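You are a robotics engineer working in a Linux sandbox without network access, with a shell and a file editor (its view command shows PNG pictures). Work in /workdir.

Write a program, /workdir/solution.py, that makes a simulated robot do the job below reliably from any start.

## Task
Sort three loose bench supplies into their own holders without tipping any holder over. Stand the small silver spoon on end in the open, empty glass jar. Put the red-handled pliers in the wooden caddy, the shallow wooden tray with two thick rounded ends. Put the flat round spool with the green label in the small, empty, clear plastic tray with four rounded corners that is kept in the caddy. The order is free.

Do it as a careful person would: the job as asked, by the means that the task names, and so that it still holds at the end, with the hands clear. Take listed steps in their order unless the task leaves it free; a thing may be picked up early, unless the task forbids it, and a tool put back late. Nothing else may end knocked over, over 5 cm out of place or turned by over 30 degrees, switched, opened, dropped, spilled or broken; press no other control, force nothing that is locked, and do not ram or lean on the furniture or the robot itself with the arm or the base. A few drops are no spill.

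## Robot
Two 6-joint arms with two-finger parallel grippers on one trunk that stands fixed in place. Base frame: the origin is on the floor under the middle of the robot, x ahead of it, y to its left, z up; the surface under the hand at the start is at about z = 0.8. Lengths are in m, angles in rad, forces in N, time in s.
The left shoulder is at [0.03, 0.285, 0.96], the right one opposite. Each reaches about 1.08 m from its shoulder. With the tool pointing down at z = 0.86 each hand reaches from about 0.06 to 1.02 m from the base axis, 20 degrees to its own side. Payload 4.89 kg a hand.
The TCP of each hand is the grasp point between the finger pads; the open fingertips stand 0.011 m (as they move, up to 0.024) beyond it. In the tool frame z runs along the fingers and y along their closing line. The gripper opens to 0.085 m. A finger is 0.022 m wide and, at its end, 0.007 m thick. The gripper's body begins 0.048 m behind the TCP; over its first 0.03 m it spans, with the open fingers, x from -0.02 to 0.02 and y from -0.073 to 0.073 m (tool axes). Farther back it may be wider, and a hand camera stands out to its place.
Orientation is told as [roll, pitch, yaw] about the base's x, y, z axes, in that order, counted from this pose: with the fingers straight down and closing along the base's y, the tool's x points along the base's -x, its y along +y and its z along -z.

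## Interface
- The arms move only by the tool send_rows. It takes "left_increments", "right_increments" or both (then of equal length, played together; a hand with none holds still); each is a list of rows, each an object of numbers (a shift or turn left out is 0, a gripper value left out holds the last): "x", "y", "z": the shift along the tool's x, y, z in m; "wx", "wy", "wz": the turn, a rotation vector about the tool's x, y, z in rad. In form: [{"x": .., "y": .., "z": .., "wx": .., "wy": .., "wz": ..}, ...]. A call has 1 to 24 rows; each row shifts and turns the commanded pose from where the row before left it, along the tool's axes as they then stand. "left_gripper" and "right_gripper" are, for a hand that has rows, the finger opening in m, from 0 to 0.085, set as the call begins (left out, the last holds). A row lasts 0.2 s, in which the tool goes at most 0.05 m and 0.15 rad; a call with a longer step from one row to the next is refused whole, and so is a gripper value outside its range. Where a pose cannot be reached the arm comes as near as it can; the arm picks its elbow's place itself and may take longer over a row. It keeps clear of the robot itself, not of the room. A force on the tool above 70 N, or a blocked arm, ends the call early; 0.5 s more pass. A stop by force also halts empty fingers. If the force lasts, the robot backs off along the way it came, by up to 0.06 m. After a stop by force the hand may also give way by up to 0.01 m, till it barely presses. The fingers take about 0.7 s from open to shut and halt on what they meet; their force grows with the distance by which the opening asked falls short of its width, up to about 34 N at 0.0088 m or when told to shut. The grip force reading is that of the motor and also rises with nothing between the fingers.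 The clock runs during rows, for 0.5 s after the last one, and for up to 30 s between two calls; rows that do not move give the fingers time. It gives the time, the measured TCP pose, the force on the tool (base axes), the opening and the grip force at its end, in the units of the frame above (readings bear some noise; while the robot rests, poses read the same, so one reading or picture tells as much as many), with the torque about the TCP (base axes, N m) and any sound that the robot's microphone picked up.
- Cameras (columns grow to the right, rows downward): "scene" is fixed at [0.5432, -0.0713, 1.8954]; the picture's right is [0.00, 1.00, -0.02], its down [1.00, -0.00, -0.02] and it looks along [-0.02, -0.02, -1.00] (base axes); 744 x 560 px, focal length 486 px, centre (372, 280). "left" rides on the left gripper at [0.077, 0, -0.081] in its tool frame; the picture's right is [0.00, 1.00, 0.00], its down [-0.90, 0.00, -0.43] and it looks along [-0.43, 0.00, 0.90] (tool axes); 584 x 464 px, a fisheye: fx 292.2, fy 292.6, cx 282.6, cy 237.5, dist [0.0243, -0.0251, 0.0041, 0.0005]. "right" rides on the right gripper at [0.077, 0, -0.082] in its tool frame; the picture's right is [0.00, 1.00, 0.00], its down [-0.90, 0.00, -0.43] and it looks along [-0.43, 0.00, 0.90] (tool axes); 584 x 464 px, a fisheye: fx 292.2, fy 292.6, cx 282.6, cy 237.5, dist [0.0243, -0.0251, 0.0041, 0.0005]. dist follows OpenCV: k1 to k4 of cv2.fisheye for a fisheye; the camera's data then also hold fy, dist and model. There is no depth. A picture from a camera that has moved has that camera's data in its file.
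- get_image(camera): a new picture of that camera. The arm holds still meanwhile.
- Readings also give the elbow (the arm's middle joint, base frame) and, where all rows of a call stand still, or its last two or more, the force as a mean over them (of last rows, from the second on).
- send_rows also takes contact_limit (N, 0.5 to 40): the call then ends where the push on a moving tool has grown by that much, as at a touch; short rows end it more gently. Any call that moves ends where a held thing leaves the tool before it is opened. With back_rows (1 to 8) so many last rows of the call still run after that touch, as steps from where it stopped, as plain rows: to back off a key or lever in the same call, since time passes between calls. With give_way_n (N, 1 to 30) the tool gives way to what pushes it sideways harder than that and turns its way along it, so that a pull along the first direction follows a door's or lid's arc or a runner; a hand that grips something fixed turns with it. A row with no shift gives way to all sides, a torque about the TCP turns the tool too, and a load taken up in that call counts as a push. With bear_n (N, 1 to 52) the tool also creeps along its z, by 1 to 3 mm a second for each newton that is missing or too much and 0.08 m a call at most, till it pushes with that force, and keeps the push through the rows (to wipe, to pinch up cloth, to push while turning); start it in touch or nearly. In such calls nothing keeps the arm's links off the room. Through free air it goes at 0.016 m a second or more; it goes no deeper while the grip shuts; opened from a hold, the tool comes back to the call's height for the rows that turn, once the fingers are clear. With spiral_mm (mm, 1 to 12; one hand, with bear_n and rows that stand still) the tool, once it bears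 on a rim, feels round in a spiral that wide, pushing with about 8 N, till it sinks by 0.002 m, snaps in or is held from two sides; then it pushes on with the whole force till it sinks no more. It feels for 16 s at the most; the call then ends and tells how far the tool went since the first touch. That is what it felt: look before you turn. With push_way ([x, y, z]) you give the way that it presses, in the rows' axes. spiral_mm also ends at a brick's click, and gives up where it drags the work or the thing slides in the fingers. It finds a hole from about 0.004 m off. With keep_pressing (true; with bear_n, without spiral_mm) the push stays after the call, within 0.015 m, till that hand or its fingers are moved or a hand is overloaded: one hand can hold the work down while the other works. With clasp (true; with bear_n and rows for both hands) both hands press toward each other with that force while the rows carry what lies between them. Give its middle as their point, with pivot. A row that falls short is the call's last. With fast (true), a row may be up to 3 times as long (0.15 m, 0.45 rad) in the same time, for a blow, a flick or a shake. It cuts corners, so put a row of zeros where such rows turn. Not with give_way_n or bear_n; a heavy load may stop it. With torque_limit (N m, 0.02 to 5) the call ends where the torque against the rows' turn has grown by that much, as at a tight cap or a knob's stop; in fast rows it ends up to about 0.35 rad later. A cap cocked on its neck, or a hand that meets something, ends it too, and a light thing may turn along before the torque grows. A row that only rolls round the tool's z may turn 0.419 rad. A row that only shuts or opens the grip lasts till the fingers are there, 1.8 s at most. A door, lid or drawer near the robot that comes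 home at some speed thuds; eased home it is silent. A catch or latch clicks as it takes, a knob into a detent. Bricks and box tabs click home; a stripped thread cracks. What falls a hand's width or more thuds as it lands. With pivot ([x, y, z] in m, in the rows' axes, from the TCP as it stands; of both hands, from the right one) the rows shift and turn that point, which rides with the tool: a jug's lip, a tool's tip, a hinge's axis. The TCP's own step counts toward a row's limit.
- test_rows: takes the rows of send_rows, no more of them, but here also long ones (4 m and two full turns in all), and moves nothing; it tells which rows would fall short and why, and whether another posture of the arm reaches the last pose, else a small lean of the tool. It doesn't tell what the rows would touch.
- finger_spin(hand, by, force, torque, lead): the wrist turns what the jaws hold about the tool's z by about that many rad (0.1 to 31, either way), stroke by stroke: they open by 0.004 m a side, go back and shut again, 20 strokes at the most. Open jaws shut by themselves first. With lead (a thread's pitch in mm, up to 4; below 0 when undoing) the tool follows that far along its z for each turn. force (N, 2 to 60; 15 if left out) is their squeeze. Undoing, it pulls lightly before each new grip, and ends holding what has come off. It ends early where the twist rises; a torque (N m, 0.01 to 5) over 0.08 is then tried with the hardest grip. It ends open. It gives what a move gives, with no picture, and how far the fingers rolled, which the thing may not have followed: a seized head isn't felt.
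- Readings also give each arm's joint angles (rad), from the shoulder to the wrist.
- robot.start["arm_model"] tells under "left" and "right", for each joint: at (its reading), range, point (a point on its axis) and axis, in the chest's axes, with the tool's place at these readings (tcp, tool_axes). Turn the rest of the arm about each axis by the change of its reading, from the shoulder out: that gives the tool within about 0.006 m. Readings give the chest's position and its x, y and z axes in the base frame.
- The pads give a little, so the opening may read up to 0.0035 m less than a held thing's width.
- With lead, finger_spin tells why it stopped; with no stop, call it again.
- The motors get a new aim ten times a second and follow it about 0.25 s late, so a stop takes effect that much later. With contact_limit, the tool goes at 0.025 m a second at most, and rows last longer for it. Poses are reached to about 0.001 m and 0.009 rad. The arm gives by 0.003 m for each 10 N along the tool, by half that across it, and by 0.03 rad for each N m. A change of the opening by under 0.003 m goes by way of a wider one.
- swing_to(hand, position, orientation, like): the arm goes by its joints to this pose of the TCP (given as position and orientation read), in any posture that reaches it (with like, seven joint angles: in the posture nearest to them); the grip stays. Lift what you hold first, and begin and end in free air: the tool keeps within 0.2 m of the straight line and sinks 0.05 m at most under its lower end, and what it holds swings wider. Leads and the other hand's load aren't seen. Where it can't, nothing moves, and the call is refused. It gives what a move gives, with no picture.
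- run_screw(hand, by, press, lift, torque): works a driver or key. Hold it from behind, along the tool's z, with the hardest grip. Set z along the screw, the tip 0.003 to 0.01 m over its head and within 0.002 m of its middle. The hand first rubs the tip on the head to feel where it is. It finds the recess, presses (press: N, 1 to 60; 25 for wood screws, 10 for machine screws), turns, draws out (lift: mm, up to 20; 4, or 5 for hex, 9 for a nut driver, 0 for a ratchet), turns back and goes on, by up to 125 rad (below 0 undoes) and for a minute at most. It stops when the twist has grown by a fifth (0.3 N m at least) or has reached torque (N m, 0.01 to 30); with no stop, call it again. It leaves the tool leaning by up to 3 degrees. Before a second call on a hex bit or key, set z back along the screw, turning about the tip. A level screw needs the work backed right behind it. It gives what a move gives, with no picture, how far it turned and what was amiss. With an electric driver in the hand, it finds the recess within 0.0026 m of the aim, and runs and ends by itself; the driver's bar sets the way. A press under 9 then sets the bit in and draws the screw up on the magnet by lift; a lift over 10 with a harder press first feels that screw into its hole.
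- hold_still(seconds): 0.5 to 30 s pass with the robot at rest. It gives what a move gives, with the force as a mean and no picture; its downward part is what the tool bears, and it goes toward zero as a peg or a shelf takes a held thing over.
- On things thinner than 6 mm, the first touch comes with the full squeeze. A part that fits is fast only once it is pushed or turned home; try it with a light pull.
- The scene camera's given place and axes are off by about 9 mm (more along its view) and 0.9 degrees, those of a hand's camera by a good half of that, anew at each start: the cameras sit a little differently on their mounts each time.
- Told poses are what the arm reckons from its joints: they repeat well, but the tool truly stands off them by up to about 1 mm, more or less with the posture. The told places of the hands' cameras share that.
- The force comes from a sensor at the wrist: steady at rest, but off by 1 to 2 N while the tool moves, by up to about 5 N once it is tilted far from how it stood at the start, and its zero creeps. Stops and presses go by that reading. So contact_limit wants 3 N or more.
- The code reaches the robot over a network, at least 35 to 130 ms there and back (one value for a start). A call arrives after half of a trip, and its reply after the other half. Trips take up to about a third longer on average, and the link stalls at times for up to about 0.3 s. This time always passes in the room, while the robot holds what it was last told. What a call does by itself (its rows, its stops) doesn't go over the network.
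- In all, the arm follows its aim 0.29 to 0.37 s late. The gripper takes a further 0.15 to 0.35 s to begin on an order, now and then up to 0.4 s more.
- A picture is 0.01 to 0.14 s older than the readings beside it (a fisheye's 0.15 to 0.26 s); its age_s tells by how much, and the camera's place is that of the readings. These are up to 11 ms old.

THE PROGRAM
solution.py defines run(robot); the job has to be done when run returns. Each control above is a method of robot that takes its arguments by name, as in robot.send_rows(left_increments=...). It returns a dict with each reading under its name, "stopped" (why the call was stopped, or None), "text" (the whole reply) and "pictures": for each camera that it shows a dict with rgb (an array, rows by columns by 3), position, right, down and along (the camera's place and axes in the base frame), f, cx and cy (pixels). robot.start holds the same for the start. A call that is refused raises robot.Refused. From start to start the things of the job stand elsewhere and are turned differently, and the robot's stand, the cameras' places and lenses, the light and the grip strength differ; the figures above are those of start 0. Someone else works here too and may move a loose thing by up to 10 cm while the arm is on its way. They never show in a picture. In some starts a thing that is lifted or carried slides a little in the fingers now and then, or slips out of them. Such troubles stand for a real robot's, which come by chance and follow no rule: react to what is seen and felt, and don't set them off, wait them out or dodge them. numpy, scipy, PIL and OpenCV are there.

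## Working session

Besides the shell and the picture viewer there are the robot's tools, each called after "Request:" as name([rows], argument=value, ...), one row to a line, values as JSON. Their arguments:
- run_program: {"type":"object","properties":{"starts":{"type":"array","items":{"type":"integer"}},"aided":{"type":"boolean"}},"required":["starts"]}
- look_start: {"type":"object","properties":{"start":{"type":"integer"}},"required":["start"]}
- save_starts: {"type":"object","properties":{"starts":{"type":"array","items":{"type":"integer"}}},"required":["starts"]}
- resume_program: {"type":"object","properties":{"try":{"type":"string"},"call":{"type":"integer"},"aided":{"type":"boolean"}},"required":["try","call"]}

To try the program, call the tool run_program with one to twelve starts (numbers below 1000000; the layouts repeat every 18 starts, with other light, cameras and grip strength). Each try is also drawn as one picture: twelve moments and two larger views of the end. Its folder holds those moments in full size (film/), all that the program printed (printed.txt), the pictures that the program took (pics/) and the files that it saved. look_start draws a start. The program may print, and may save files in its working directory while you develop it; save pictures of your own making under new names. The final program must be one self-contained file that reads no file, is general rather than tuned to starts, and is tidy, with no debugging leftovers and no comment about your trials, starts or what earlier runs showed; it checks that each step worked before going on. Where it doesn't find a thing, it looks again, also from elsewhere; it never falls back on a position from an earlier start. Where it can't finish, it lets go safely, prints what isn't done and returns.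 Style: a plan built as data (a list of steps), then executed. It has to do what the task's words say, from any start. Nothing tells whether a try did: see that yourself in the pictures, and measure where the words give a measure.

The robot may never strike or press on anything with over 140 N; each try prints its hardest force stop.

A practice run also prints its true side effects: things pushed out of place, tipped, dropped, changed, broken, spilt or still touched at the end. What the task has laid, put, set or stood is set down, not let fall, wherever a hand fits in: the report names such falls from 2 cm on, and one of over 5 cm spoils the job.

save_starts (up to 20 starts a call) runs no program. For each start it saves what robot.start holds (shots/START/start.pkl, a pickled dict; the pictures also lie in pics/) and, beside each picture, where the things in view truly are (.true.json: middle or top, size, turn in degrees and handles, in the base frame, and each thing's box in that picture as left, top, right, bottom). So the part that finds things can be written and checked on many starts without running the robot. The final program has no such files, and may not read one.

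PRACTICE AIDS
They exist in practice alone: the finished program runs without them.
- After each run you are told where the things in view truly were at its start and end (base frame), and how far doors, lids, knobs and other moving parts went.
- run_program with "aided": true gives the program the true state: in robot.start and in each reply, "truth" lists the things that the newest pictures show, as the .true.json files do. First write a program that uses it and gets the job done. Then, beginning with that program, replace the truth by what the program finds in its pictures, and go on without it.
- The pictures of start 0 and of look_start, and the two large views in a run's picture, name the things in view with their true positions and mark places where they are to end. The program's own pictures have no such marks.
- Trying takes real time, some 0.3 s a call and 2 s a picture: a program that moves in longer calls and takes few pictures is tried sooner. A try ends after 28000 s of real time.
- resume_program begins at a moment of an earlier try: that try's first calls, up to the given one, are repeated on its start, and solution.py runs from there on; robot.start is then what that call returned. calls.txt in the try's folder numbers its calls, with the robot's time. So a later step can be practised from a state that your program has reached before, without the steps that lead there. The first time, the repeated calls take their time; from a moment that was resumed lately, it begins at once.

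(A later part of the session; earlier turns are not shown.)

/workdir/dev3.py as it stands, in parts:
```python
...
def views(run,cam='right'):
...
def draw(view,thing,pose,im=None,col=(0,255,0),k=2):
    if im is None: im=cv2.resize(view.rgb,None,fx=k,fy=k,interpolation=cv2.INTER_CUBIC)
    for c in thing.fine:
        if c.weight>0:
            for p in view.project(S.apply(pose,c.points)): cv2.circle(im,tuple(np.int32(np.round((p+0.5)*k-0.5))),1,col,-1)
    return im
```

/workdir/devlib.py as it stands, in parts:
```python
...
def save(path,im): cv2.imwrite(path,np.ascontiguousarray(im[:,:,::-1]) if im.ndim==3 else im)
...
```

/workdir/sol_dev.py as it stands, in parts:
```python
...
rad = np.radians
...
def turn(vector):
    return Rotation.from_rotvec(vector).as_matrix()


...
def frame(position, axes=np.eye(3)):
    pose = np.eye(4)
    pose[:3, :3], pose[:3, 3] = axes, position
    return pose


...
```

```bash
cd /workdir; cat src/80_work.py
```

```text
# ---------------------------------------------------------------- the work

# Camera places over the bench: x, y, z, and the camera's side and the pitch in degrees.
ROW = [(0.23, -0.14, 1.17, 180, 22), (0.29, -0.20, 1.17, 180, 20), (0.355, -0.14, 1.17, 180, 15),
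       (0.42, -0.20, 1.17, 180, 10), (0.485, -0.14, 1.17, 180, 5), (0.55, -0.20, 1.17, 180, 0),
       (0.615, -0.14, 1.17, 180, 0), (0.68, -0.20, 1.16, 180, -5), (0.745, -0.13, 1.15, 180, -15),
       (0.80, -0.19, 1.12, 180, -20)]
TOUR = [(0.55, -0.28, 1.12, -90, 0), (0.36, -0.28, 1.14, -100, 10), *ROW, (0.72, -0.02, 1.12, 90, 0),
        (0.48, 0.0, 1.12, 90, -15), (0.50, 0.15, 1.12, 170, 15), (0.36, 0.13, 1.12, 180, -5)]
PARKED = frame([0.45, 0.48, 1.25], tool_axes(rad(200)))
REGIONS = {BOARD: ((0.1, -0.6), (0.8, 0.1)), CLEANER: ((0.2, -0.6), (1.0, 0.1)), CADDY: ((0.15, -0.2), (0.85, 0.5))}
WORKTOP = ((0.13, -0.42), (1.2, 0.2))
LOOKOUTS = {TRAY: (0.065, 0, 0.085), CADDY: (0.04, 0, 0.16), JAR: (0.035, 0.05, 0.15)}   # in the tool frame
SLIDES = {SPOOL: (0.003, 0.001, 0.003, 0.03, 0.06, 0), PLIERS: (0.004, 0.001, 0.003, 0.03, 0.06, 0.02),
          SPOON: (0.004, 0.001, 0.003, 0.03, 0.06, 0.02)}


def camera_at(position, side, pitch):
    axes = tool_axes(side, pitch)
    return frame(position - axes @ [0.077, 0, -0.082], axes)


class Worker:
    """Does the steps of the plan with the right hand, and keeps what it has seen."""

    def __init__(self, robot):
        self.arm, self.idle = Arm(robot, "right"), Arm(robot, "left")
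        self.mount = np.zeros(6)
        self.points = np.zeros((0, 3))      # on edges that belong to none of the things
        self.poses = {}
        self.lost = set()                   # things that are not where they were last seen
        self.placed = set()                 # things that have been put into their holders
        self.bare = []                      # places of the bench where something has lain
        self.thing = self.grasp = None      # what the hand holds, and how
        self.sight = None                   # the pose in the tool frame in which it appears to the camera
        self.seen = []  #DEV

    # ------------------------------------------------------------ looking

    def look(self):
        picture = self.arm.picture()
        self.seen.append((self.arm.pose, self.arm.width))  #DEV
        dump("seen", dict(seen=self.seen, mount=self.mount))  #DEV
        dbg("  look", len(self.seen) - 1)  #DEV
        return View(picture, self.arm.pose, self.arm.width, self.mount)

    def tour(self):
        views = []
        for *position, side, pitch in TOUR:
            goal = camera_at(position, rad(side), rad(pitch))
            if self.poses and not views:
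                self.travel(goal)
            else:
                self.go(goal)
            views.append(self.look())
        return views

    def look_down(self, spot, height):
        """A view from as nearly above a spot as the arm reaches."""
        inward = unit((self.arm.linkage.foot - spot) * [1, 1, 0])
        planner = self.planner()
        for rise, pull in itertools.product((0, 0.04, 0.08), sorted(np.arange(-0.2, 0.4, 0.02), key=abs)):
            goal = camera_at([*(spot + pull * inward)[:2], BENCH + height + rise], np.arctan2(inward[1], inward[0]),
                             rad(15) - np.arctan2(pull, height))
            if planner.gap(goal, self.arm.width, self.grasp and self.grasp.pose) > 0.02:
                self.travel(goal)
                return self.look()
        raise Trouble("the camera cannot be brought over the place")

    def find(self, thing, views, low, high):
        """Search a region for a thing and note its pose; tells whether it was found."""
        options = candidates(thing, views, low, high)
        if thing in (SPOON, JAR):
            taken = [apply(self.poses[other], other.body[::9])[:, :2] for other in (SPOOL, PLIERS) if other in self.poses]
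            core = np.array([0.047 * (thing is SPOON), 0, 0])
            options = [(pose, rating) for pose, rating in options
                       if all(np.linalg.norm(body - apply(pose, core)[:2], axis=1).min() > 0.008 for body in taken)]
        if thing in self.poses and thing not in self.lost:
            pose, rating = settle(thing, views, self.poses[thing], 0.003)
            options.append((pose, rating + 0.04))
        options.sort(key=lambda option: -option[1])
        dbg(" find", thing.name, len(views), [(round(float(r), 2), show(p)) for p, r in options[:1]], [round(float(r), 2) for p, r in options], "moved", thing in self.poses and options and round(apart(thing, options[0][0], self.poses[thing]) * 1e3, 1))  #DEV
        if not options or options[0][1] < thing.least:
            return False
        first = thing not in self.poses
        self.poses[thing] = options[0][0]
        self.lost.discard(thing)
        if first and thing in (SPOOL, PLIERS, SPOON, JAR):
            self.bare.append(self.poses[thing][:3, 3])
            self.points = self.without(thing, self.points)
        return True

    def find_near(self, thing, views, reach=0.12):
        around = reach + abs(thing.body[:, :2]).max() + 0.02
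        return self.find(thing, views, self.poses[thing][:2, 3] - around, self.poses[thing][:2, 3] + around)

    def hunt(self, thing):
        """Look for a thing from more and more places until it is found."""
        if thing in self.poses:
            self.lost.add(thing)
            spot, views = self.poses[thing][:3, 3], []
            for height, offsets in ((0.24, ((0, 0), (0.04, 0.06))), (0.28, ((0.11, -0.07), (-0.09, -0.06), (-0.04, 0.12)))):
                views += [self.look_down(spot + [*offset, 0], height) for offset in offsets]
                if self.find_near(thing, views, height - 0.1):
                    return
        for views in (self.tour, lambda: [self.look_down(np.array([x, y, BENCH]), 0.22)
                                          for x in np.arange(0.28, 1.1, 0.13) for y in (-0.22, -0.06)]):
            if self.find(thing, views(), *REGIONS.get(thing, WORKTOP)):
                return
        raise Trouble(f"the {thing.name} is not to be seen")

    def without(self, thing, points):
        body = apply(self.poses[thing], thing.body[::5])
        return points[(cKDTree(body[:, :2]).query(points[:, :2])[0] > 0.012) | (points[:, 2] > body[:, 2].max() + 0.015)]

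    def fit_held(self, view, pose, spread):
        cues = SPOON_RIM if self.thing is SPOON else self.thing.fine
        return refine(self.thing, [view], pose, spread, cues, 0.01)

    def see_taken(self, view):
        """Measure how the shutting fingers have shifted the thing, and note how it looks between them."""
        spread = [0.002 * (self.thing is not PLIERS), 0.002, 0, 0, 0, 0.04]
        pose = self.fit_held(view, view.tool @ inv(self.grasp.pose), spread)[0]
        dbg(" taken", show(self.grasp.pose @ inv(view.tool) @ pose))  #DEV
        self.grasp = self.grasp._replace(pose=inv(pose) @ view.tool)
        self.sight = inv(view.tool) @ self.fit_held(view, pose, SLIDES[self.thing])[0]

    def see_held(self, view):
        """Follow the thing if it has slid in the fingers; tells how far it has."""
        expected, spread = view.tool @ self.sight, np.array(SLIDES[self.thing])
        unmoved = self.fit_held(view, expected, spread / 10)[1]
        pose, rating = max([self.fit_held(view, expected, spread),
                            self.fit_held(view, fit(self.thing.rough, [view], expected, 3 * spread)[0], spread / 2)],
                           key=lambda option: option[1])
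        dbg(" held", self.thing.name, round(unmoved, 2), round(rating, 2), "change", show(inv(expected) @ pose))  #DEV
        slid = apart(self.thing, pose, expected)
        if rating < max(unmoved + min(0.04 + 8 * slid, 0.2), 0.8 * self.thing.least):
            return 0.0
        self.sight = inv(view.tool) @ pose
        self.grasp = self.grasp._replace(pose=inv(pose) @ expected @ self.grasp.pose)
        return slid

    # ------------------------------------------------------------ moving

    def planner(self, thing=None):
        return Planner(self.arm.linkage, self.points, self.poses, thing or self.thing)

    def go(self, *goals, **options):
        """Move, and make sure that nothing was met and nothing was lost."""
        stopped = self.arm.move(*goals, **options)
        self.check_hold()
        if stopped:
            raise Trouble("the hand met something on its way")

    def travel(self, goal, width=None):
        corners = self.planner().route(self.arm.pose, goal, max(width or 0, self.arm.width), self.grasp and self.grasp.pose)
        self.go(*corners, step=0.03 if self.thing else 0.04, width=width)

    def lower(self, goal):
        """Feel the way to a pose; tells how far short of it the hand was stopped."""
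        way = goal[:3, 3] - self.arm.pose[:3, 3]
        near = shifted(goal, -0.006 * unit(way))
        stopped = np.linalg.norm(way) > 0.01 and self.arm.move(near, step=0.005, touch=4)
        stopped = stopped or self.arm.move(goal, step=0.0015, touch=4)
        self.check_hold()
        return (goal[:3, 3] - self.arm.pose[:3, 3]) @ unit(way) if stopped else 0.0

    def check_hold(self):
        if self.thing and self.arm.width < 0.001:
            thing = self.thing
            self.put_note()
            self.lost.add(thing)
            raise Trouble(f"the {thing.name} slipped out of the fingers")

    def put_note(self):
        """Note that the thing is no longer held, but lies below the hand."""
        pose = self.arm.pose @ inv(self.grasp.pose)
        self.poses[self.thing] = frame([*pose[:2, 3], BENCH], turn(UP * yaw(pose) * (self.thing is not SPOOL)))
        self.thing = self.grasp = None

    def release(self, slack):
        self.arm.grip(self.arm.width + slack)
        self.put_note()
        self.go(backed(self.arm.pose, HOVER), step=0.012)

    # ------------------------------------------------------------ steps

    def survey_bench(self):
        self.idle.move(PARKED)
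        views = self.tour()
        self.mount = calibrate(views)
        for view in views:
            view.correct(self.mount)
        self.points = relief_points([view for view, place in zip(views, TOUR) if place in ROW])
        for thing in (BOARD, CLEANER, CADDY, SPOOL, PLIERS, SPOON, JAR):
            self.find(thing, views, *REGIONS.get(thing, WORKTOP))

    def survey_caddy(self):
        if CADDY not in self.poses:
            self.hunt(CADDY)
        spots = apply(self.poses[CADDY], np.array([(-0.09, -0.03, 0), (-0.035, 0.03, 0), (0.025, -0.03, 0), (0.08, 0.03, 0)]))
        views = [self.look_down(spot, 0.25) for spot in spots]
        if not self.find_near(CADDY, views):
            self.hunt(CADDY)
            raise Trouble("the caddy was not where it had been")
        caddy = self.poses[CADDY]
        inner, outer = apply(inv(caddy), relief_points(views)), apply(inv(caddy), self.points)
        inner = inner[(abs(inner[:, :2]) < CADDY_INSIDE - 0.01).all(1) & (inner[:, 2] > 0.012) & (inner[:, 2] < 0.038)]
        inner = inner[cKDTree(inner).query(inner, k=14)[0][:, -1] < 0.005]
        outer = outer[(abs(outer[:, :2]) > CADDY.body[:, :2].max(0) + 0.008).any(1)]
        self.points = apply(caddy, np.vstack([inner, outer, floor_marks(views, caddy)]))
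        dump("map", dict(points=self.points, poses={t.name: p for t, p in self.poses.items()}))  #DEV
        if not self.find(TRAY, views, caddy[:2, 3] - 0.17, caddy[:2, 3] + 0.17):
            self.poses[TRAY] = frame([*caddy[:2, 3], TRAY.rest])
            self.lost.add(TRAY)

    def take(self, thing):
        """Pick a thing up, looking at it once more from above and once more before the fingers shut."""
        for _ in range(4):
            if thing not in self.poses or thing in self.lost:
                self.hunt(thing)
            grasp, before = self.planner(thing).grasp(), self.poses[thing]
            dbg(" grasp", thing.name, round(grasp.cost, 1), show(grasp.pose), grasp.opening, grasp.direct)  #DEV
            self.travel(backed(before @ grasp.pose, HOVER), grasp.opening)
            if not self.find_near(thing, [self.look()]):
                self.lost.add(thing)
            elif apart(thing, before, self.poses[thing]) < 0.012:
                break
        else:
            raise Trouble(f"the {thing.name} does not stay in sight")
        self.poses[thing] = halfway(before, self.poses[thing])
        goal = self.poses[thing] @ grasp.pose
        self.go(backed(goal, 0.05), step=0.015)
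        if self.lower(shifted(goal, -0.002 * UP * (thing is SPOON))) > 0.0045:
            raise Trouble(f"the fingers met something over the {thing.name}")
        if self.arm.stopped:
            self.go(shifted(self.arm.pose, 0.001 * UP))
        pose, rating = settle(thing, [self.look()], self.poses[thing], 0.003)
        dbg(" bottom", round(rating, 2), show(inv(self.poses[thing]) @ pose))  #DEV
        if rating < 0.6 * thing.least or apart(thing, pose, self.poses[thing]) > 0.011:
            self.lost.add(thing)
            raise Trouble(f"the {thing.name} does not lie between the fingers")
        self.arm.grip(0)
        if not max(0.001, grasp.width - 0.007) < self.arm.width < grasp.width + 0.006:
            self.arm.grip(grasp.opening)
            self.lost.add(thing)
            raise Trouble(f"the fingers did not shut on the {thing.name}")
        self.thing, self.grasp = thing, grasp._replace(pose=shifted(grasp.pose, UP * (self.arm.pose - goal)[2, 3]))
        self.see_taken(self.look())
        self.go(backed(self.arm.pose, HOVER), step=0.015)
        self.see_held(self.look())

    def set_aside(self):
        """Lay what the hand holds on a bare spot of the bench."""
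        if not self.thing:
            return
        pose = self.planner().spare_place(self.grasp.pose, self.arm.width, np.array(self.bare))[1]
        if pose is None:
            raise Trouble(f"there is no bare spot for the {self.thing.name}")
        dbg(" aside", show(pose))  #DEV
        self.travel(shifted(pose, 0.04 * UP) @ self.grasp.pose)
        self.see_held(self.look())
        self.lower(shifted(pose, -0.003 * UP) @ self.grasp.pose)
        self.release(0.015)

    def fetch(self, thing, holder):
        """Get a thing into the hand in such a way that it can go into its holder."""
        if holder not in self.poses or holder in self.lost:
            self.hunt(holder)
        for _ in range(3):
            if not self.thing:
                self.take(thing)
            if self.grasp.direct and self.planner().place(self.grasp.pose, self.arm.width)[1] is not None:
                return
            self.set_aside()
        raise Trouble(f"no grasp of the {thing.name} suits the {holder.name}")

    def place(self):
        _, pose, way = self.planner().place(self.grasp.pose, self.arm.width)
        if pose is None:
            raise Trouble(f"the {self.thing.name} cannot be put in as it is held")
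        dbg(" place", round(_, 1), show(pose))  #DEV
        return pose, way

    def carry(self, thing, holder):
        """Bring the thing to its holder, and make sure of the holder's place."""
        for _ in range(3):
            tool, before = self.place()[0] @ self.grasp.pose, self.poses[holder]
            axes = turn(np.cross(UP, tool[:3, 2]) * (holder is JAR)) @ tool[:3, :3]
            planner = self.planner()
            lookouts = (frame(before[:3, 3] - axes @ LOOKOUTS[holder] + rise * UP, axes) for rise in np.arange(0, 0.15, 0.01))
            lookout = next((each for each in lookouts if planner.gap(each, self.arm.width, self.grasp.pose) > 0.017), None)
            if lookout is None:
                view = self.look_down(before[:3, 3] + [0, 0.05, 0], 0.26)
            else:
                self.travel(lookout)
                view = self.look()
            self.see_held(view)
            if not self.find_near(holder, [view]):
                self.hunt(holder)
            elif np.linalg.norm((before - self.poses[holder])[:3, 3]) < 0.012:
                if holder is CADDY:
                    self.poses[holder] = before
                return
        raise Trouble(f"the {holder.name} does not stay in sight")

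    def seat_spool(self, thing, holder):
        """Let the spool into the tray until the fingertips are at its rim."""
        pose = self.place()[0]
        self.travel(pose @ self.grasp.pose)
        rim = frame(self.poses[TRAY][:3, 3] + TRAY_HEIGHT * UP, pose[:3, :3])
        self.go(shifted(rim, 0.022 * UP) @ self.grasp.pose, step=0.008)
        for aside in (0 * UP, *(0.0025 * heading(angle) for angle in rad([0, 180, 90, 270]))):
            self.go(shifted(rim, aside + 0.011 * UP) @ self.grasp.pose, step=0.005, touch=4)
            view = self.look()
            self.see_held(view)
            tray, rating = settle(TRAY, [view], self.poses[TRAY])
            dbg(" tray again", show(inv(self.poses[TRAY]) @ tray), round(rating, 2))  #DEV
            if rating < TRAY.least:
                self.lost.add(TRAY)
                raise Trouble("the tray is not under the spool")
            for height in (0.006, 0.003):
                self.go(shifted(rim, aside + height * UP) @ self.grasp.pose, step=0.003, touch=4)
            tips = apply(self.arm.pose, np.array(box(-0.011, 0.011, -0.035, 0.035, fingertip(self.arm.width))))
            self.lower(shifted(self.arm.pose, UP * (rim[2, 3] + 0.0005 - tips[:, 2].min())))
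            self.see_held(self.look())
            bottom = apply(self.arm.pose @ inv(self.grasp.pose), SPOOL.outline[:90])
            dbg(" depth", round(rim[2, 3] - bottom[:, 2].max(), 4), round(rim[2, 3] - bottom[:, 2].min(), 4))  #DEV
            if bottom[:, 2].max() < rim[2, 3] - 0.0015:
                self.release(0.0045)
                self.placed.add(SPOOL)
                return
        self.go(shifted(self.arm.pose, 0.04 * UP), step=0.01)
        self.set_aside()
        raise Trouble("the spool does not get past the tray's rim")

    def hover(self):
        """Come to the mouth of the holder; gives the pose in which the thing is to rest."""
        for _ in range(4):
            pose, way = self.place()
            self.travel(shifted(pose, way) @ self.grasp.pose)
            view = self.look()
            slid = self.see_held(view)
            dbg(" jar again", [(show(inv(self.poses[JAR]) @ p), round(r, 2)) for p, r in [settle(JAR, [view], self.poses[JAR], 0.003)]]) if self.thing is SPOON else None  #DEV
            if slid < 0.004:
                self.go(shifted(pose, way) @ self.grasp.pose, step=0.01)
                return pose
        raise Trouble(f"the {self.thing.name} keeps sliding in the fingers")

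    def lay_pliers(self, thing, holder):
        pose = self.hover()
        if self.lower(shifted(pose, -0.008 * UP) @ self.grasp.pose) > 0.018:
            raise Trouble("the pliers do not get down to the caddy's floor")
        self.release(0.01)
        self.placed.add(PLIERS)

    def stand_spoon(self, thing, holder):
        pose = self.hover()
        top = self.arm.pose
        short = self.lower(shifted(pose, -0.004 * UP) @ self.grasp.pose)
        jar, rating = settle(JAR, [self.look()], self.poses[JAR], 0.003)
        dbg(" jar again", show(inv(self.poses[JAR]) @ jar), round(rating, 2), "short", round(short, 4))  #DEV
        if short > 0.014 or rating < 0.6 * JAR.least or apart(JAR, jar, self.poses[JAR]) > 0.01:
            self.go(top, step=0.015)
            self.lost.add(JAR)
            raise Trouble("the spoon does not get down to the jar's floor")
        self.release(0.012)
        self.poses[SPOON] = pose
        self.placed.add(SPOON)

    def confirm(self, thing, pose, right):
        """Take note of what a check has found."""
        dbg(" check", thing.name, show(pose), right)  #DEV
        if not right:
            self.placed.discard(thing)
            self.lost.add(thing)
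            raise Trouble(f"the {thing.name} is not seen in its holder")
        self.poses[thing] = pose

    def views_of(self, thing, height, offsets=((0, 0), (-0.05, 0.04))):
        return [self.look_down(self.poses[thing][:3, 3] + [*offset, 0], height) for offset in offsets]

    def check_spool(self, thing, holder):
        views = self.views_of(TRAY, 0.2)
        self.poses[TRAY] = settle(TRAY, views, self.poses[TRAY])[0]
        pose, rating = refine(SPOOL, views, frame(self.poses[TRAY][:3, 3] + 0.001 * UP), [0.003, 0.003, 0.003, 0.06, 0.06, 0])
        off = pose[:3, 3] - self.poses[TRAY][:3, 3]
        dbg(" rating", round(rating, 2))  #DEV
        self.confirm(SPOOL, pose, rating > SPOOL.least and np.hypot(*off[:2]) < 0.007 and off[2] < 0.006
                     and pose[2, 2] > np.cos(rad(7)))

    def check_pliers(self, thing, holder):
        pose = shifted(self.poses[PLIERS], UP * (CADDY_FLOOR - self.poses[PLIERS][2, 3]))
        pose, rating = refine(PLIERS, self.views_of(PLIERS, 0.24), pose, [0.005, 0.005, 0.002, 0.04, 0.04, 0.08])
        inside = (abs(apply(inv(self.poses[CADDY]) @ pose, PLIERS.outline)[:, :2]) < CADDY_INSIDE + 0.006).all()
        dbg(" rating", round(rating, 2), show(inv(self.poses[CADDY]) @ pose))  #DEV
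        self.confirm(PLIERS, pose, rating > 0.7 * PLIERS.least and inside and pose[2, 3] < CADDY_FLOOR + 0.016)

    def check_spoon(self, thing, holder):
        views = self.views_of(JAR, 0.25, ((0, 0.07), (0, -0.05), (-0.08, 0.01)))
        jar, jar_rating = settle(JAR, views, self.poses[JAR], 0.003)
        poses = np.array([in_jar(jar[:3, 3], bearing, lean, 0.018)
                          for bearing in rad(np.arange(0, 360, 4)) for lean in rad(np.arange(12, 34, 3))])
        pose, rating = fit(SPOON_RIM, views, poses[rate(SPOON_RIM, views, poses).argmax()],
                           [0.003, 0.002, 0.002, 0.2, 0.03, 0.03])
        dbg(" rating", round(rating, 2), "jar", round(jar_rating, 2))  #DEV
        self.confirm(SPOON, pose, rating > 0.14 and jar_rating > 0.5 * JAR.least)

    def regain(self):
        """Get the hand into free air after a step has failed."""
        if self.arm.pose[2, 3] < BENCH + 0.11:
            self.arm.move(backed(self.arm.pose, HOVER), step=0.012)

    def withdraw(self):
        self.set_aside()
        self.travel(MIDWAY)


def floor_marks(views, caddy):
    """Points, in the caddy's frame, on the flat things that differ in hue from its floor."""
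    points = Grid(0.008 - CADDY_INSIDE, CADDY_INSIDE - 0.008, 0.002).at(CADDY_FLOOR - BENCH + 0.003)
    votes = 0
    for view in views:
        colours, clear = view.sample(apply(caddy, points), view.logs)
        warmth = blend(colours, 1, 0, -1)
        votes = votes + clear * np.where(warmth < 0.62 * np.median(warmth[clear]), 1, -1)
    return points[ndimage.binary_opening(votes > 0, np.ones((2, 2)))] - 0.003 * UP


# ---------------------------------------------------------------- the plan

Step = collections.namedtuple("Step", "text actions check things attempts")

SORTING = [
    Step("put the spool in the clear tray",
         [Worker.fetch, Worker.carry, Worker.seat_spool], Worker.check_spool, (SPOOL, TRAY), 4),
    Step("put the pliers in the caddy",
         [Worker.fetch, Worker.carry, Worker.lay_pliers], Worker.check_pliers, (PLIERS, CADDY), 4),
    Step("stand the spoon in the jar",
         [Worker.fetch, Worker.carry, Worker.stand_spoon], Worker.check_spoon, (SPOON, JAR), 4),
]
PLAN = [
    Step("survey the bench", [Worker.survey_bench], None, (), 2),
    Step("look into the caddy", [Worker.survey_caddy], None, (), 2),
    *SORTING,
    *SORTING,       # the second time, what is in its holder is only checked
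    Step("take the hand away", [Worker.withdraw], None, (), 2),
]


def perform(worker, step, faults):
    """Go through a step's actions, from the first again if one fails; gives the last trouble, or None."""
    trouble = None
    for _ in range(step.attempts):
        try:
            for action in [] if worker.placed.intersection(step.things) else step.actions:
                dbg("==", action.__name__, [t.name for t in step.things])  #DEV
                action(worker, *step.things)
            if step.check:
                step.check(worker, *step.things)
            return None
        except faults as error:
            trouble = error
            print(f"{step.text}: {error}")
            dbg("!!", error)  #DEV
            with contextlib.suppress(*faults):
                worker.regain()
    with contextlib.suppress(*faults):
        worker.set_aside()
    return trouble


def run(robot):
    worker = Worker(robot)
    troubles = {step.text: perform(worker, step, (Trouble, robot.Refused)) for step in PLAN}
    for text, trouble in troubles.items():
        if trouble:
            print(f"Not done: {text} ({trouble}).")
```

```bash
cd /workdir; cat dev3.py lg.sh ed.py devlib.py; ls runs; ls runs/008_start19; ./lg.sh 008_start19 200 | tail -70
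```

```text
import pickle,glob,numpy as np,cv2,os
import sol_dev as S
from devlib import loadpic,save,truth
def views(run,cam='right'):
    d=pickle.load(open(f'/workdir/runs/{run}/seen.pkl','rb'))
    fs=sorted(glob.glob(f'/workdir/runs/{run}/pics/*_{cam}.png'),key=lambda f:int(os.path.basename(f).split('_')[0]))[1:]
    class L:
        def __getitem__(s,k):
            if isinstance(k,slice): return [s[i] for i in range(*k.indices(len(fs)))]
            v=S.View(loadpic(fs[k]),d['seen'][k][0],d['seen'][k][1],d['mount']); v.file=fs[k]; return v
        def __len__(s): return len(fs)
    return L()
def draw(view,thing,pose,im=None,col=(0,255,0),k=2):
    if im is None: im=cv2.resize(view.rgb,None,fx=k,fy=k,interpolation=cv2.INTER_CUBIC)
    for c in thing.fine:
        if c.weight>0:
            for p in view.project(S.apply(pose,c.points)): cv2.circle(im,tuple(np.int32(np.round((p+0.5)*k-0.5))),1,col,-1)
    return im
#!/bin/bash
# condensed log
grep -v "^  look" runs/$1/log.txt | grep -v "^  move . [0-9]*  \[.*t [0-9.]*  *$" | grep -v "^  move .* touch .*t [0-9.]*  *$" | sed -e 's/ err \[\([^]]*\)\] \[[^]]*\]/ err [\1]/' -e 's/stopped in row \([0-9]*\) (right hand): the force on the tool changed.*/TOUCH/' -e 's/  */ /g' | cut -c1-${2:-170}
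def sub(f,a,b):
    f='/workdir/src/'+f; s=open(f).read(); assert s.count(a)==1,(f,s.count(a),a); open(f,'w').write(s.replace(a,b))
def between(f,a,b,new):
    f='/workdir/src/'+f; s=open(f).read(); i=s.index(a); j=s.index(b,i) if b else len(s); open(f,'w').write(s[:i]+new+s[j:])
import json,numpy as np,cv2,pickle
def loadpic(path):
    p=json.load(open(path.replace('.png','.json')))
    p={k:(np.array(v) if isinstance(v,list) else v) for k,v in p.items()}
    p['rgb']=cv2.imread(path)[:,:,::-1].copy()
    return p
def project(p,X):
    X=np.asarray(X,float); A=np.stack([p['right'],p['down'],p['along']],1)
    c=(X-p['position'])@A
    if 'dist' in p:
        r=np.hypot(c[...,0],c[...,1])+1e-12; t=np.arctan2(r,c[...,2]); k=p['dist']
        td=t*(1+k[0]*t**2+k[1]*t**4+k[2]*t**6+k[3]*t**8)
        return np.stack([p['f']*td*c[...,0]/r+p['cx'],p['fy']*td*c[...,1]/r+p['cy']],-1)
    return np.stack([p['f']*c[...,0]/c[...,2]+p['cx'],p['f']*c[...,1]/c[...,2]+p['cy']],-1)
def ortho(p,c,half,z,res=0.0005,yaw=0):
    hx,hy=(half,half) if np.isscalar(half) else half
    u=np.arange(-hx,hx,res); v=np.arange(-hy,hy,res)
    U,V=np.meshgrid(u,v,indexing='ij'); cs,sn=np.cos(yaw),np.sin(yaw)
    X=np.stack([c[0]+cs*U-sn*V,c[1]+sn*U+cs*V,np.full_like(U,z)],-1)
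    uv=project(p,X).astype(np.float32)
    return cv2.remap(p['rgb'],uv[...,0],uv[...,1],cv2.INTER_CUBIC)
def grid(im,step):
    im=im.copy(); h,w=im.shape[:2]
    for k in range(-50,51):
        col=(255,0,0) if k==0 else (0,0,255)
        for y in range(0,h,6): 
            x=w//2+k*step
            if 0<=x<w: im[y,x]=col
        for x in range(0,w,6):
            y=h//2+k*step
            if 0<=y<h: im[y,x]=col
    return im
def save(path,im): cv2.imwrite(path,np.ascontiguousarray(im[:,:,::-1]) if im.ndim==3 else im)
def truth(s):
    T={}
    for c in ['scene','left','right']:
        for t in json.load(open(f'/workdir/shots/{s}/pics/000_{c}.true.json'))['things']:
            T.setdefault(t['name'],t)
    return T
002_start0
003_start0
004_start0
004_start1
004_start2
004_start3
004_start4
004_start5
005_start0
005_start10
005_start11
005_start13
005_start15
005_start17
005_start5
005_start8
006_start13
007_start13
007_start18
007_start28
008_start19
008_start20
008_start21
008_start22
008_start23
008_start24
calls.txt
film
film.png
log.txt
map.pkl
pics
printed.txt
seen.pkl
solution.py
 grasp options 204 direct inf any 8.1
 grasp spoon 8.0 [-7.7 -0. 25.3] [180. 2. -0.] 0.024 False
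 find spoon 1 [(0.53, '[ 466.7 -161.2 800. ] [ 0. 0. 99.4]')] [0.53, 0.48, 0.3, 0.28, 0.28, 0.28, 0.25, 0.24] moved 0.6
 bottom 0.51 [-0.2 -0.1 0. ] [ 0. 0. -0.3]
 grip 0 -> 0.0073 39.4 F [-0.3, -0.9, 2.6] t 669.3 
 TRUE spoon (0.467, -0.161, 0.807) 97.0 13 (0.797, 0.818) in tool [ 8. 1. 17.]
 taken [-0.3 -2. -0. ] [0. 0. 1.3]
 TRUE spoon (0.466, -0.158, 0.876) 97.0 13 (0.865, 0.887) in tool [ 9. 0. 17.]
 held spoon 0.52 0.55 change [ 0.3 -0.6 0.1] [ 0.5 -0.5 0.2]
 aside [ 534.5 -183.4 800. ] [ 0. 0. 152.8]
 TRUE spoon (0.533, -0.184, 0.848) 149.0 13 (0.838, 0.858) in tool [ 9. 1. 17.]
 held spoon 0.32 0.48 change [ 0.8 -0.8 -0. ] [ 0.3 0.3 -0.2]
 move r 4 touch [ 0.5409 -0.1904 0.8247] err [ 0.3 -0.5 3.1] w 0.0073 F [-0.3, -0.4, 0.6] t 684.5 TOUCH
 grip 0.0223 -> 0.022 0.1 F [0.2, -0.7, 0.0] t 685.8 
 grasp options 362 direct 3.3 any 0.0
 grasp spoon 1.0 [-35.2 0. 27.2] [180. -26. -0.] 0.024 True
 TRUE spoon (0.534, -0.186, 0.807) 149.0 13 (0.797, 0.818) in tool [ 23. -3. 103.]
 find spoon 1 [(0.54, '[ 534.1 -185.6 800. ] [ 0. 0. 150.6]')] [0.54, 0.49, 0.32, 0.31, 0.31, 0.31, 0.29, 0.28] moved 4.8
 move r 4 touch [ 0.5653 -0.2017 0.8264] err [-0.2 -0.3 1.2] w 0.024 F [-0.5, 0.2, 1.4] t 702.4 TOUCH
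 bottom 0.5 [0.2 2. 0. ] [ 0. 0. -3.1]
 grip 0 -> 0.0079 40.9 F [-0.2, 0.4, 0.9] t 706.2 
 TRUE spoon (0.535, -0.185, 0.807) 150.0 13 (0.797, 0.818) in tool [22. 1. 33.]
 taken [ 0.4 -0. 0. ] [ 0. 0. -1.2]
 TRUE spoon (0.562, -0.2, 0.87) 150.0 13 (0.859, 0.88) in tool [22. 0. 32.]
 held spoon 0.55 0.59 change [ 0.1 -0.6 0.8] [-0.6 1. -0.1]
== carry ['spoon', 'jar']
 place 2.3 [ 818.2 -187.9 871.2] [ 0. 77. -170.]
 TRUE spoon (0.806, -0.24, 0.978) -171.0 35 (0.931, 1.024) in tool [22. -0. 33.]
 held spoon 0.34 0.43 change [ 1.1 0.2 -0.3] [-0.3 0.8 -1.3]
 find jar 1 [(0.44, '[ 796.7 -190.8 800. ] [0. 0. 0.]')] [0.44, 0.4, 0.4, 0.19, 0.09] moved 0.8
== stand_spoon ['spoon', 'jar']
 place 1.9 [ 818. -187.1 871.2] [ 0. 77. -170.]
 TRUE spoon (0.811, -0.189, 0.963) -169.0 77 (0.893, 1.033) in tool [22. -0. 33.]
 held spoon 0.28 0.32 change [ 2.8 -0.1 3.6] [-0.9 9.4 -0.6]
 jar again [('[0.1 0.8 0. ] [0. 0. 0.]', np.float64(0.39))]
 TRUE spoon (0.812, -0.188, 0.871) -168.0 77 (0.801, 0.942) in tool [23. 0. 34.]
 jar again [1.2 0.8 0. ] [0. 0. 0.] 0.28 short 0.0
 grip 0.0199 -> 0.0205 0.0 F [0.9, -1.3, -0.2] t 732.2 
 TRUE spoon (0.808, -0.188, 0.865) -163.0 62 (0.799, 0.93) in tool [ 33. -66. 100.]
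 rating 0.29 jar 0.46
 check spoon [ 814.4 -186.6 860.8] [ 3.6 60.5 -163.4] True
 rating 0.69
 check spool [621.8 38.1 805.8] [0.9 0.4 0. ] True
== fetch ['pliers', 'caddy']
 find pliers 2 [(0.26, '[ 936.6 -138.3 800. ] [ 0. 0. 14.5]')] [0.26, 0.24, 0.22, 0.21] moved 54.2
 find pliers 5 [(0.25, '[ 946.5 -158.6 800. ] [ 0. 0. 41.4]')] [0.25, 0.24, 0.21, 0.2] moved 117.7
 find pliers 16 [(0.25, '[ 941.9 -139. 800. ] [ 0. 0. 12.8]')] [0.25, 0.24, 0.2, 0.2] moved 54.1
 find pliers 14 [(0.24, '[ 945.9 -159. 800. ] [ 0. 0. 41.6]')] [0.24, 0.24, 0.21, 0.19] moved 118.3
!! the pliers is not to be seen
== fetch ['pliers', 'caddy']
 find pliers 2 [(0.26, '[ 936.8 -138.6 800. ] [ 0. 0. 14.]')] [0.26, 0.24, 0.22, 0.21] moved 53.7
 find pliers 5 [(0.26, '[ 946.6 -158.5 800. ] [ 0. 0. 41.4]')] [0.26, 0.24, 0.21, 0.2] moved 117.7
 find pliers 16 [(0.24, '[ 940.9 -138.8 800. ] [ 0. 0. 13.3]')] [0.24, 0.23, 0.2, 0.2] moved 54.3
 find pliers 14 [(0.25, '[ 947.3 -157.8 800. ] [ 0. 0. 41.7]')] [0.25, 0.24, 0.2, 0.19] moved 117.7
!! the pliers is not to be seen
== fetch ['pliers', 'caddy']
 find pliers 2 [(0.25, '[ 936.7 -138.2 800. ] [ 0. 0. 14.7]')] [0.25, 0.24, 0.21, 0.21] moved 54.4
 find pliers 5 [(0.25, '[ 946.6 -158.5 800. ] [ 0. 0. 41.4]')] [0.25, 0.24, 0.21, 0.2] moved 117.7
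 find pliers 16 [(0.24, '[ 942.4 -138.5 800. ] [ 0. 0. 13.5]')] [0.24, 0.24, 0.2, 0.19] moved 54.9
 find pliers 14 [(0.25, '[ 948.6 -156.9 800. ] [ 0. 0. 41.3]')] [0.25, 0.24, 0.2, 0.18] moved 116.4
!! the pliers is not to be seen
== fetch ['pliers', 'caddy']
 find pliers 2 [(0.26, '[ 937.1 -138.1 800. ] [ 0. 0. 14.6]')] [0.26, 0.24, 0.21, 0.21] moved 54.4
 find pliers 5 [(0.26, '[ 946.4 -158.8 800. ] [ 0. 0. 41.4]')] [0.26, 0.24, 0.21, 0.21] moved 117.8
 find pliers 16 [(0.23, '[ 948.4 -157.2 800. ] [ 0. 0. 41.3]')] [0.23, 0.23, 0.2, 0.2] moved 116.8
 find pliers 14 [(0.25, '[ 946.9 -158.3 800. ] [ 0. 0. 41.6]')] [0.25, 0.24, 0.21, 0.18] moved 117.9
!! the pliers is not to be seen
 rating 0.33 jar 0.48
 check spoon [ 814.5 -186.5 862.3] [ 5.9 60.2 -163.1] True
== withdraw []
```

```bash
cd /workdir; cat > /tmp/v.py <<'E'
import sys; sys.path.insert(0,'/workdir')
from dev3 import *
ims=[]
for run,p in (('008_start19',S.frame([0.9465,-0.1586,0.8],S.turn(S.UP*S.rad(41.4)))),('008_start24',S.frame([1.039,-0.08,0.8],S.turn(S.UP*S.rad(135))))):
    V=views(run)
    row=[]
    for k in (30,31):
        v=V[k]; row.append(draw(v,S.PLIERS,p,k=2)[150:800,200:1000])
    ims.append(np.hstack(row))
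save('/tmp/a.png',np.vstack(ims))
E
python /tmp/v.py; ./lg.sh 008_start19 200 | grep -n -i "pliers" | head -20;  ./lg.sh 008_start24 200 | grep -n -i "pliers" | head -20
```

```text
7: find pliers 16 [(0.51, '[923.4 -97.1 800. ] [0. 0. 7.5]')] [0.51, 0.3, 0.24, 0.21] moved False
39:== fetch ['pliers', 'caddy']
41: grasp pliers 0.8 [ 1.1 0. 26.2] [180. 10. 180.] 0.068 True
42: find pliers 1 [(0.59, '[925.6 -95.4 800. ] [0. 0. 8.]')] [0.59, 0.56, 0.3, 0.27, 0.22] moved 3.2
43: TRUE pliers (0.955, -0.162, 0.808) 41.0 1 (0.798, 0.817) in tool [-17. -70. 23.]
45:!! the pliers does not lie between the fingers
46:== fetch ['pliers', 'caddy']
47: find pliers 2 [(0.26, '[ 936.5 -138.5 800. ] [ 0. 0. 13.9]')] [0.26, 0.24, 0.21, 0.21] moved 53.6
48: find pliers 5 [(0.25, '[ 936.5 -138.7 800. ] [ 0. 0. 14.]')] [0.25, 0.25, 0.21, 0.2] moved 53.9
49: find pliers 16 [(0.24, '[ 948.3 -157.3 800. ] [ 0. 0. 41.1]')] [0.24, 0.23, 0.21, 0.2] moved 116.5
50: find pliers 14 [(0.25, '[ 936.8 -138.5 800. ] [ 0. 0. 14.3]')] [0.25, 0.24, 0.21, 0.18] moved 54.2
51:!! the pliers is not to be seen
52:== fetch ['pliers', 'caddy']
53: find pliers 2 [(0.25, '[ 936.8 -138.3 800. ] [ 0. 0. 14.5]')] [0.25, 0.24, 0.21, 0.21] moved 54.3
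54: find pliers 5 [(0.26, '[ 946.7 -158.3 800. ] [ 0. 0. 41.5]')] [0.26, 0.25, 0.22, 0.2] moved 117.7
55: find pliers 16 [(0.24, '[ 942.4 -138.9 800. ] [ 0. 0. 12.9]')] [0.24, 0.24, 0.2, 0.19] moved 54.4
56: find pliers 14 [(0.25, '[ 936.3 -138.6 800. ] [ 0. 0. 14.2]')] [0.25, 0.24, 0.21, 0.13] moved 54.0
57:!! the pliers is not to be seen
58:== fetch ['pliers', 'caddy']
59: find pliers 2 [(0.25, '[ 937.1 -138. 800. ] [ 0. 0. 14.6]')] [0.25, 0.24, 0.22, 0.21] moved 54.3
7: find pliers 16 [(0.46, '[ 963.8 -110.5 800. ] [ 0. 0. 145.1]')] [0.46, 0.24, 0.2, 0.2] moved False
39:== fetch ['pliers', 'caddy']
41: grasp pliers 1.5 [ 3.9 -0. 27.1] [180. -20. 180.] 0.068 True
42: find pliers 1 [(0.55, '[ 962.4 -111.1 800. ] [ 0. 0. 147.3]')] [0.55, 0.51, 0.26, 0.21, 0.2] moved 4.7
43: TRUE pliers (1.039, -0.08, 0.808) 135.0 1 (0.798, 0.817) in tool [ 40. -68. 35.]
45:!! the pliers does not lie between the fingers
46:== fetch ['pliers', 'caddy']
47: find pliers 2 [(0.19, '[1015.9 -99.5 800. ] [ 0. 0. 109.8]')] [0.19, 0.18, 0.17, 0.14] moved 106.1
48: find pliers 5 [(0.19, '[1015.8 -99.6 800. ] [ 0. 0. 109.8]')] [0.19, 0.17, 0.17, 0.13] moved 106.0
49: find pliers 16 [(0.18, '[1058.7 -65.6 800. ] [ 0. 0. 143.9]')] [0.18, 0.16, 0.16, 0.16] moved 108.9
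50: find pliers 14 [(0.17, '[1016.1 -100.9 800. ] [ 0. 0. 109.7]')] [0.17, 0.17, 0.15, 0.14] moved 106.0
51:!! the pliers is not to be seen
52:== fetch ['pliers', 'caddy']
53: find pliers 2 [(0.19, '[1016.6 -99.5 800. ] [ 0. 0. 108.6]')] [0.19, 0.18, 0.17, 0.15] moved 108.6
54: find pliers 5 [(0.19, '[1016.4 -99.4 800. ] [ 0. 0. 108.8]')] [0.19, 0.17, 0.16, 0.15] moved 108.1
55: find pliers 16 [(0.18, '[1060.8 -66.6 800. ] [ 0. 0. 143.8]')] [0.18, 0.17, 0.16, 0.16] moved 110.4
56: find pliers 14 [(0.17, '[1040.1 -176.8 800. ] [ 0. 0. -74.3]')] [0.17, 0.17, 0.15, 0.14] moved 264.1
57:!! the pliers is not to be seen
58:== fetch ['pliers', 'caddy']
59: find pliers 2 [(0.23, '[1033.6 -86.9 800. ] [ 0. 0. 136.]')] [0.23, 0.19, 0.18, 0.16] moved 88.3
```

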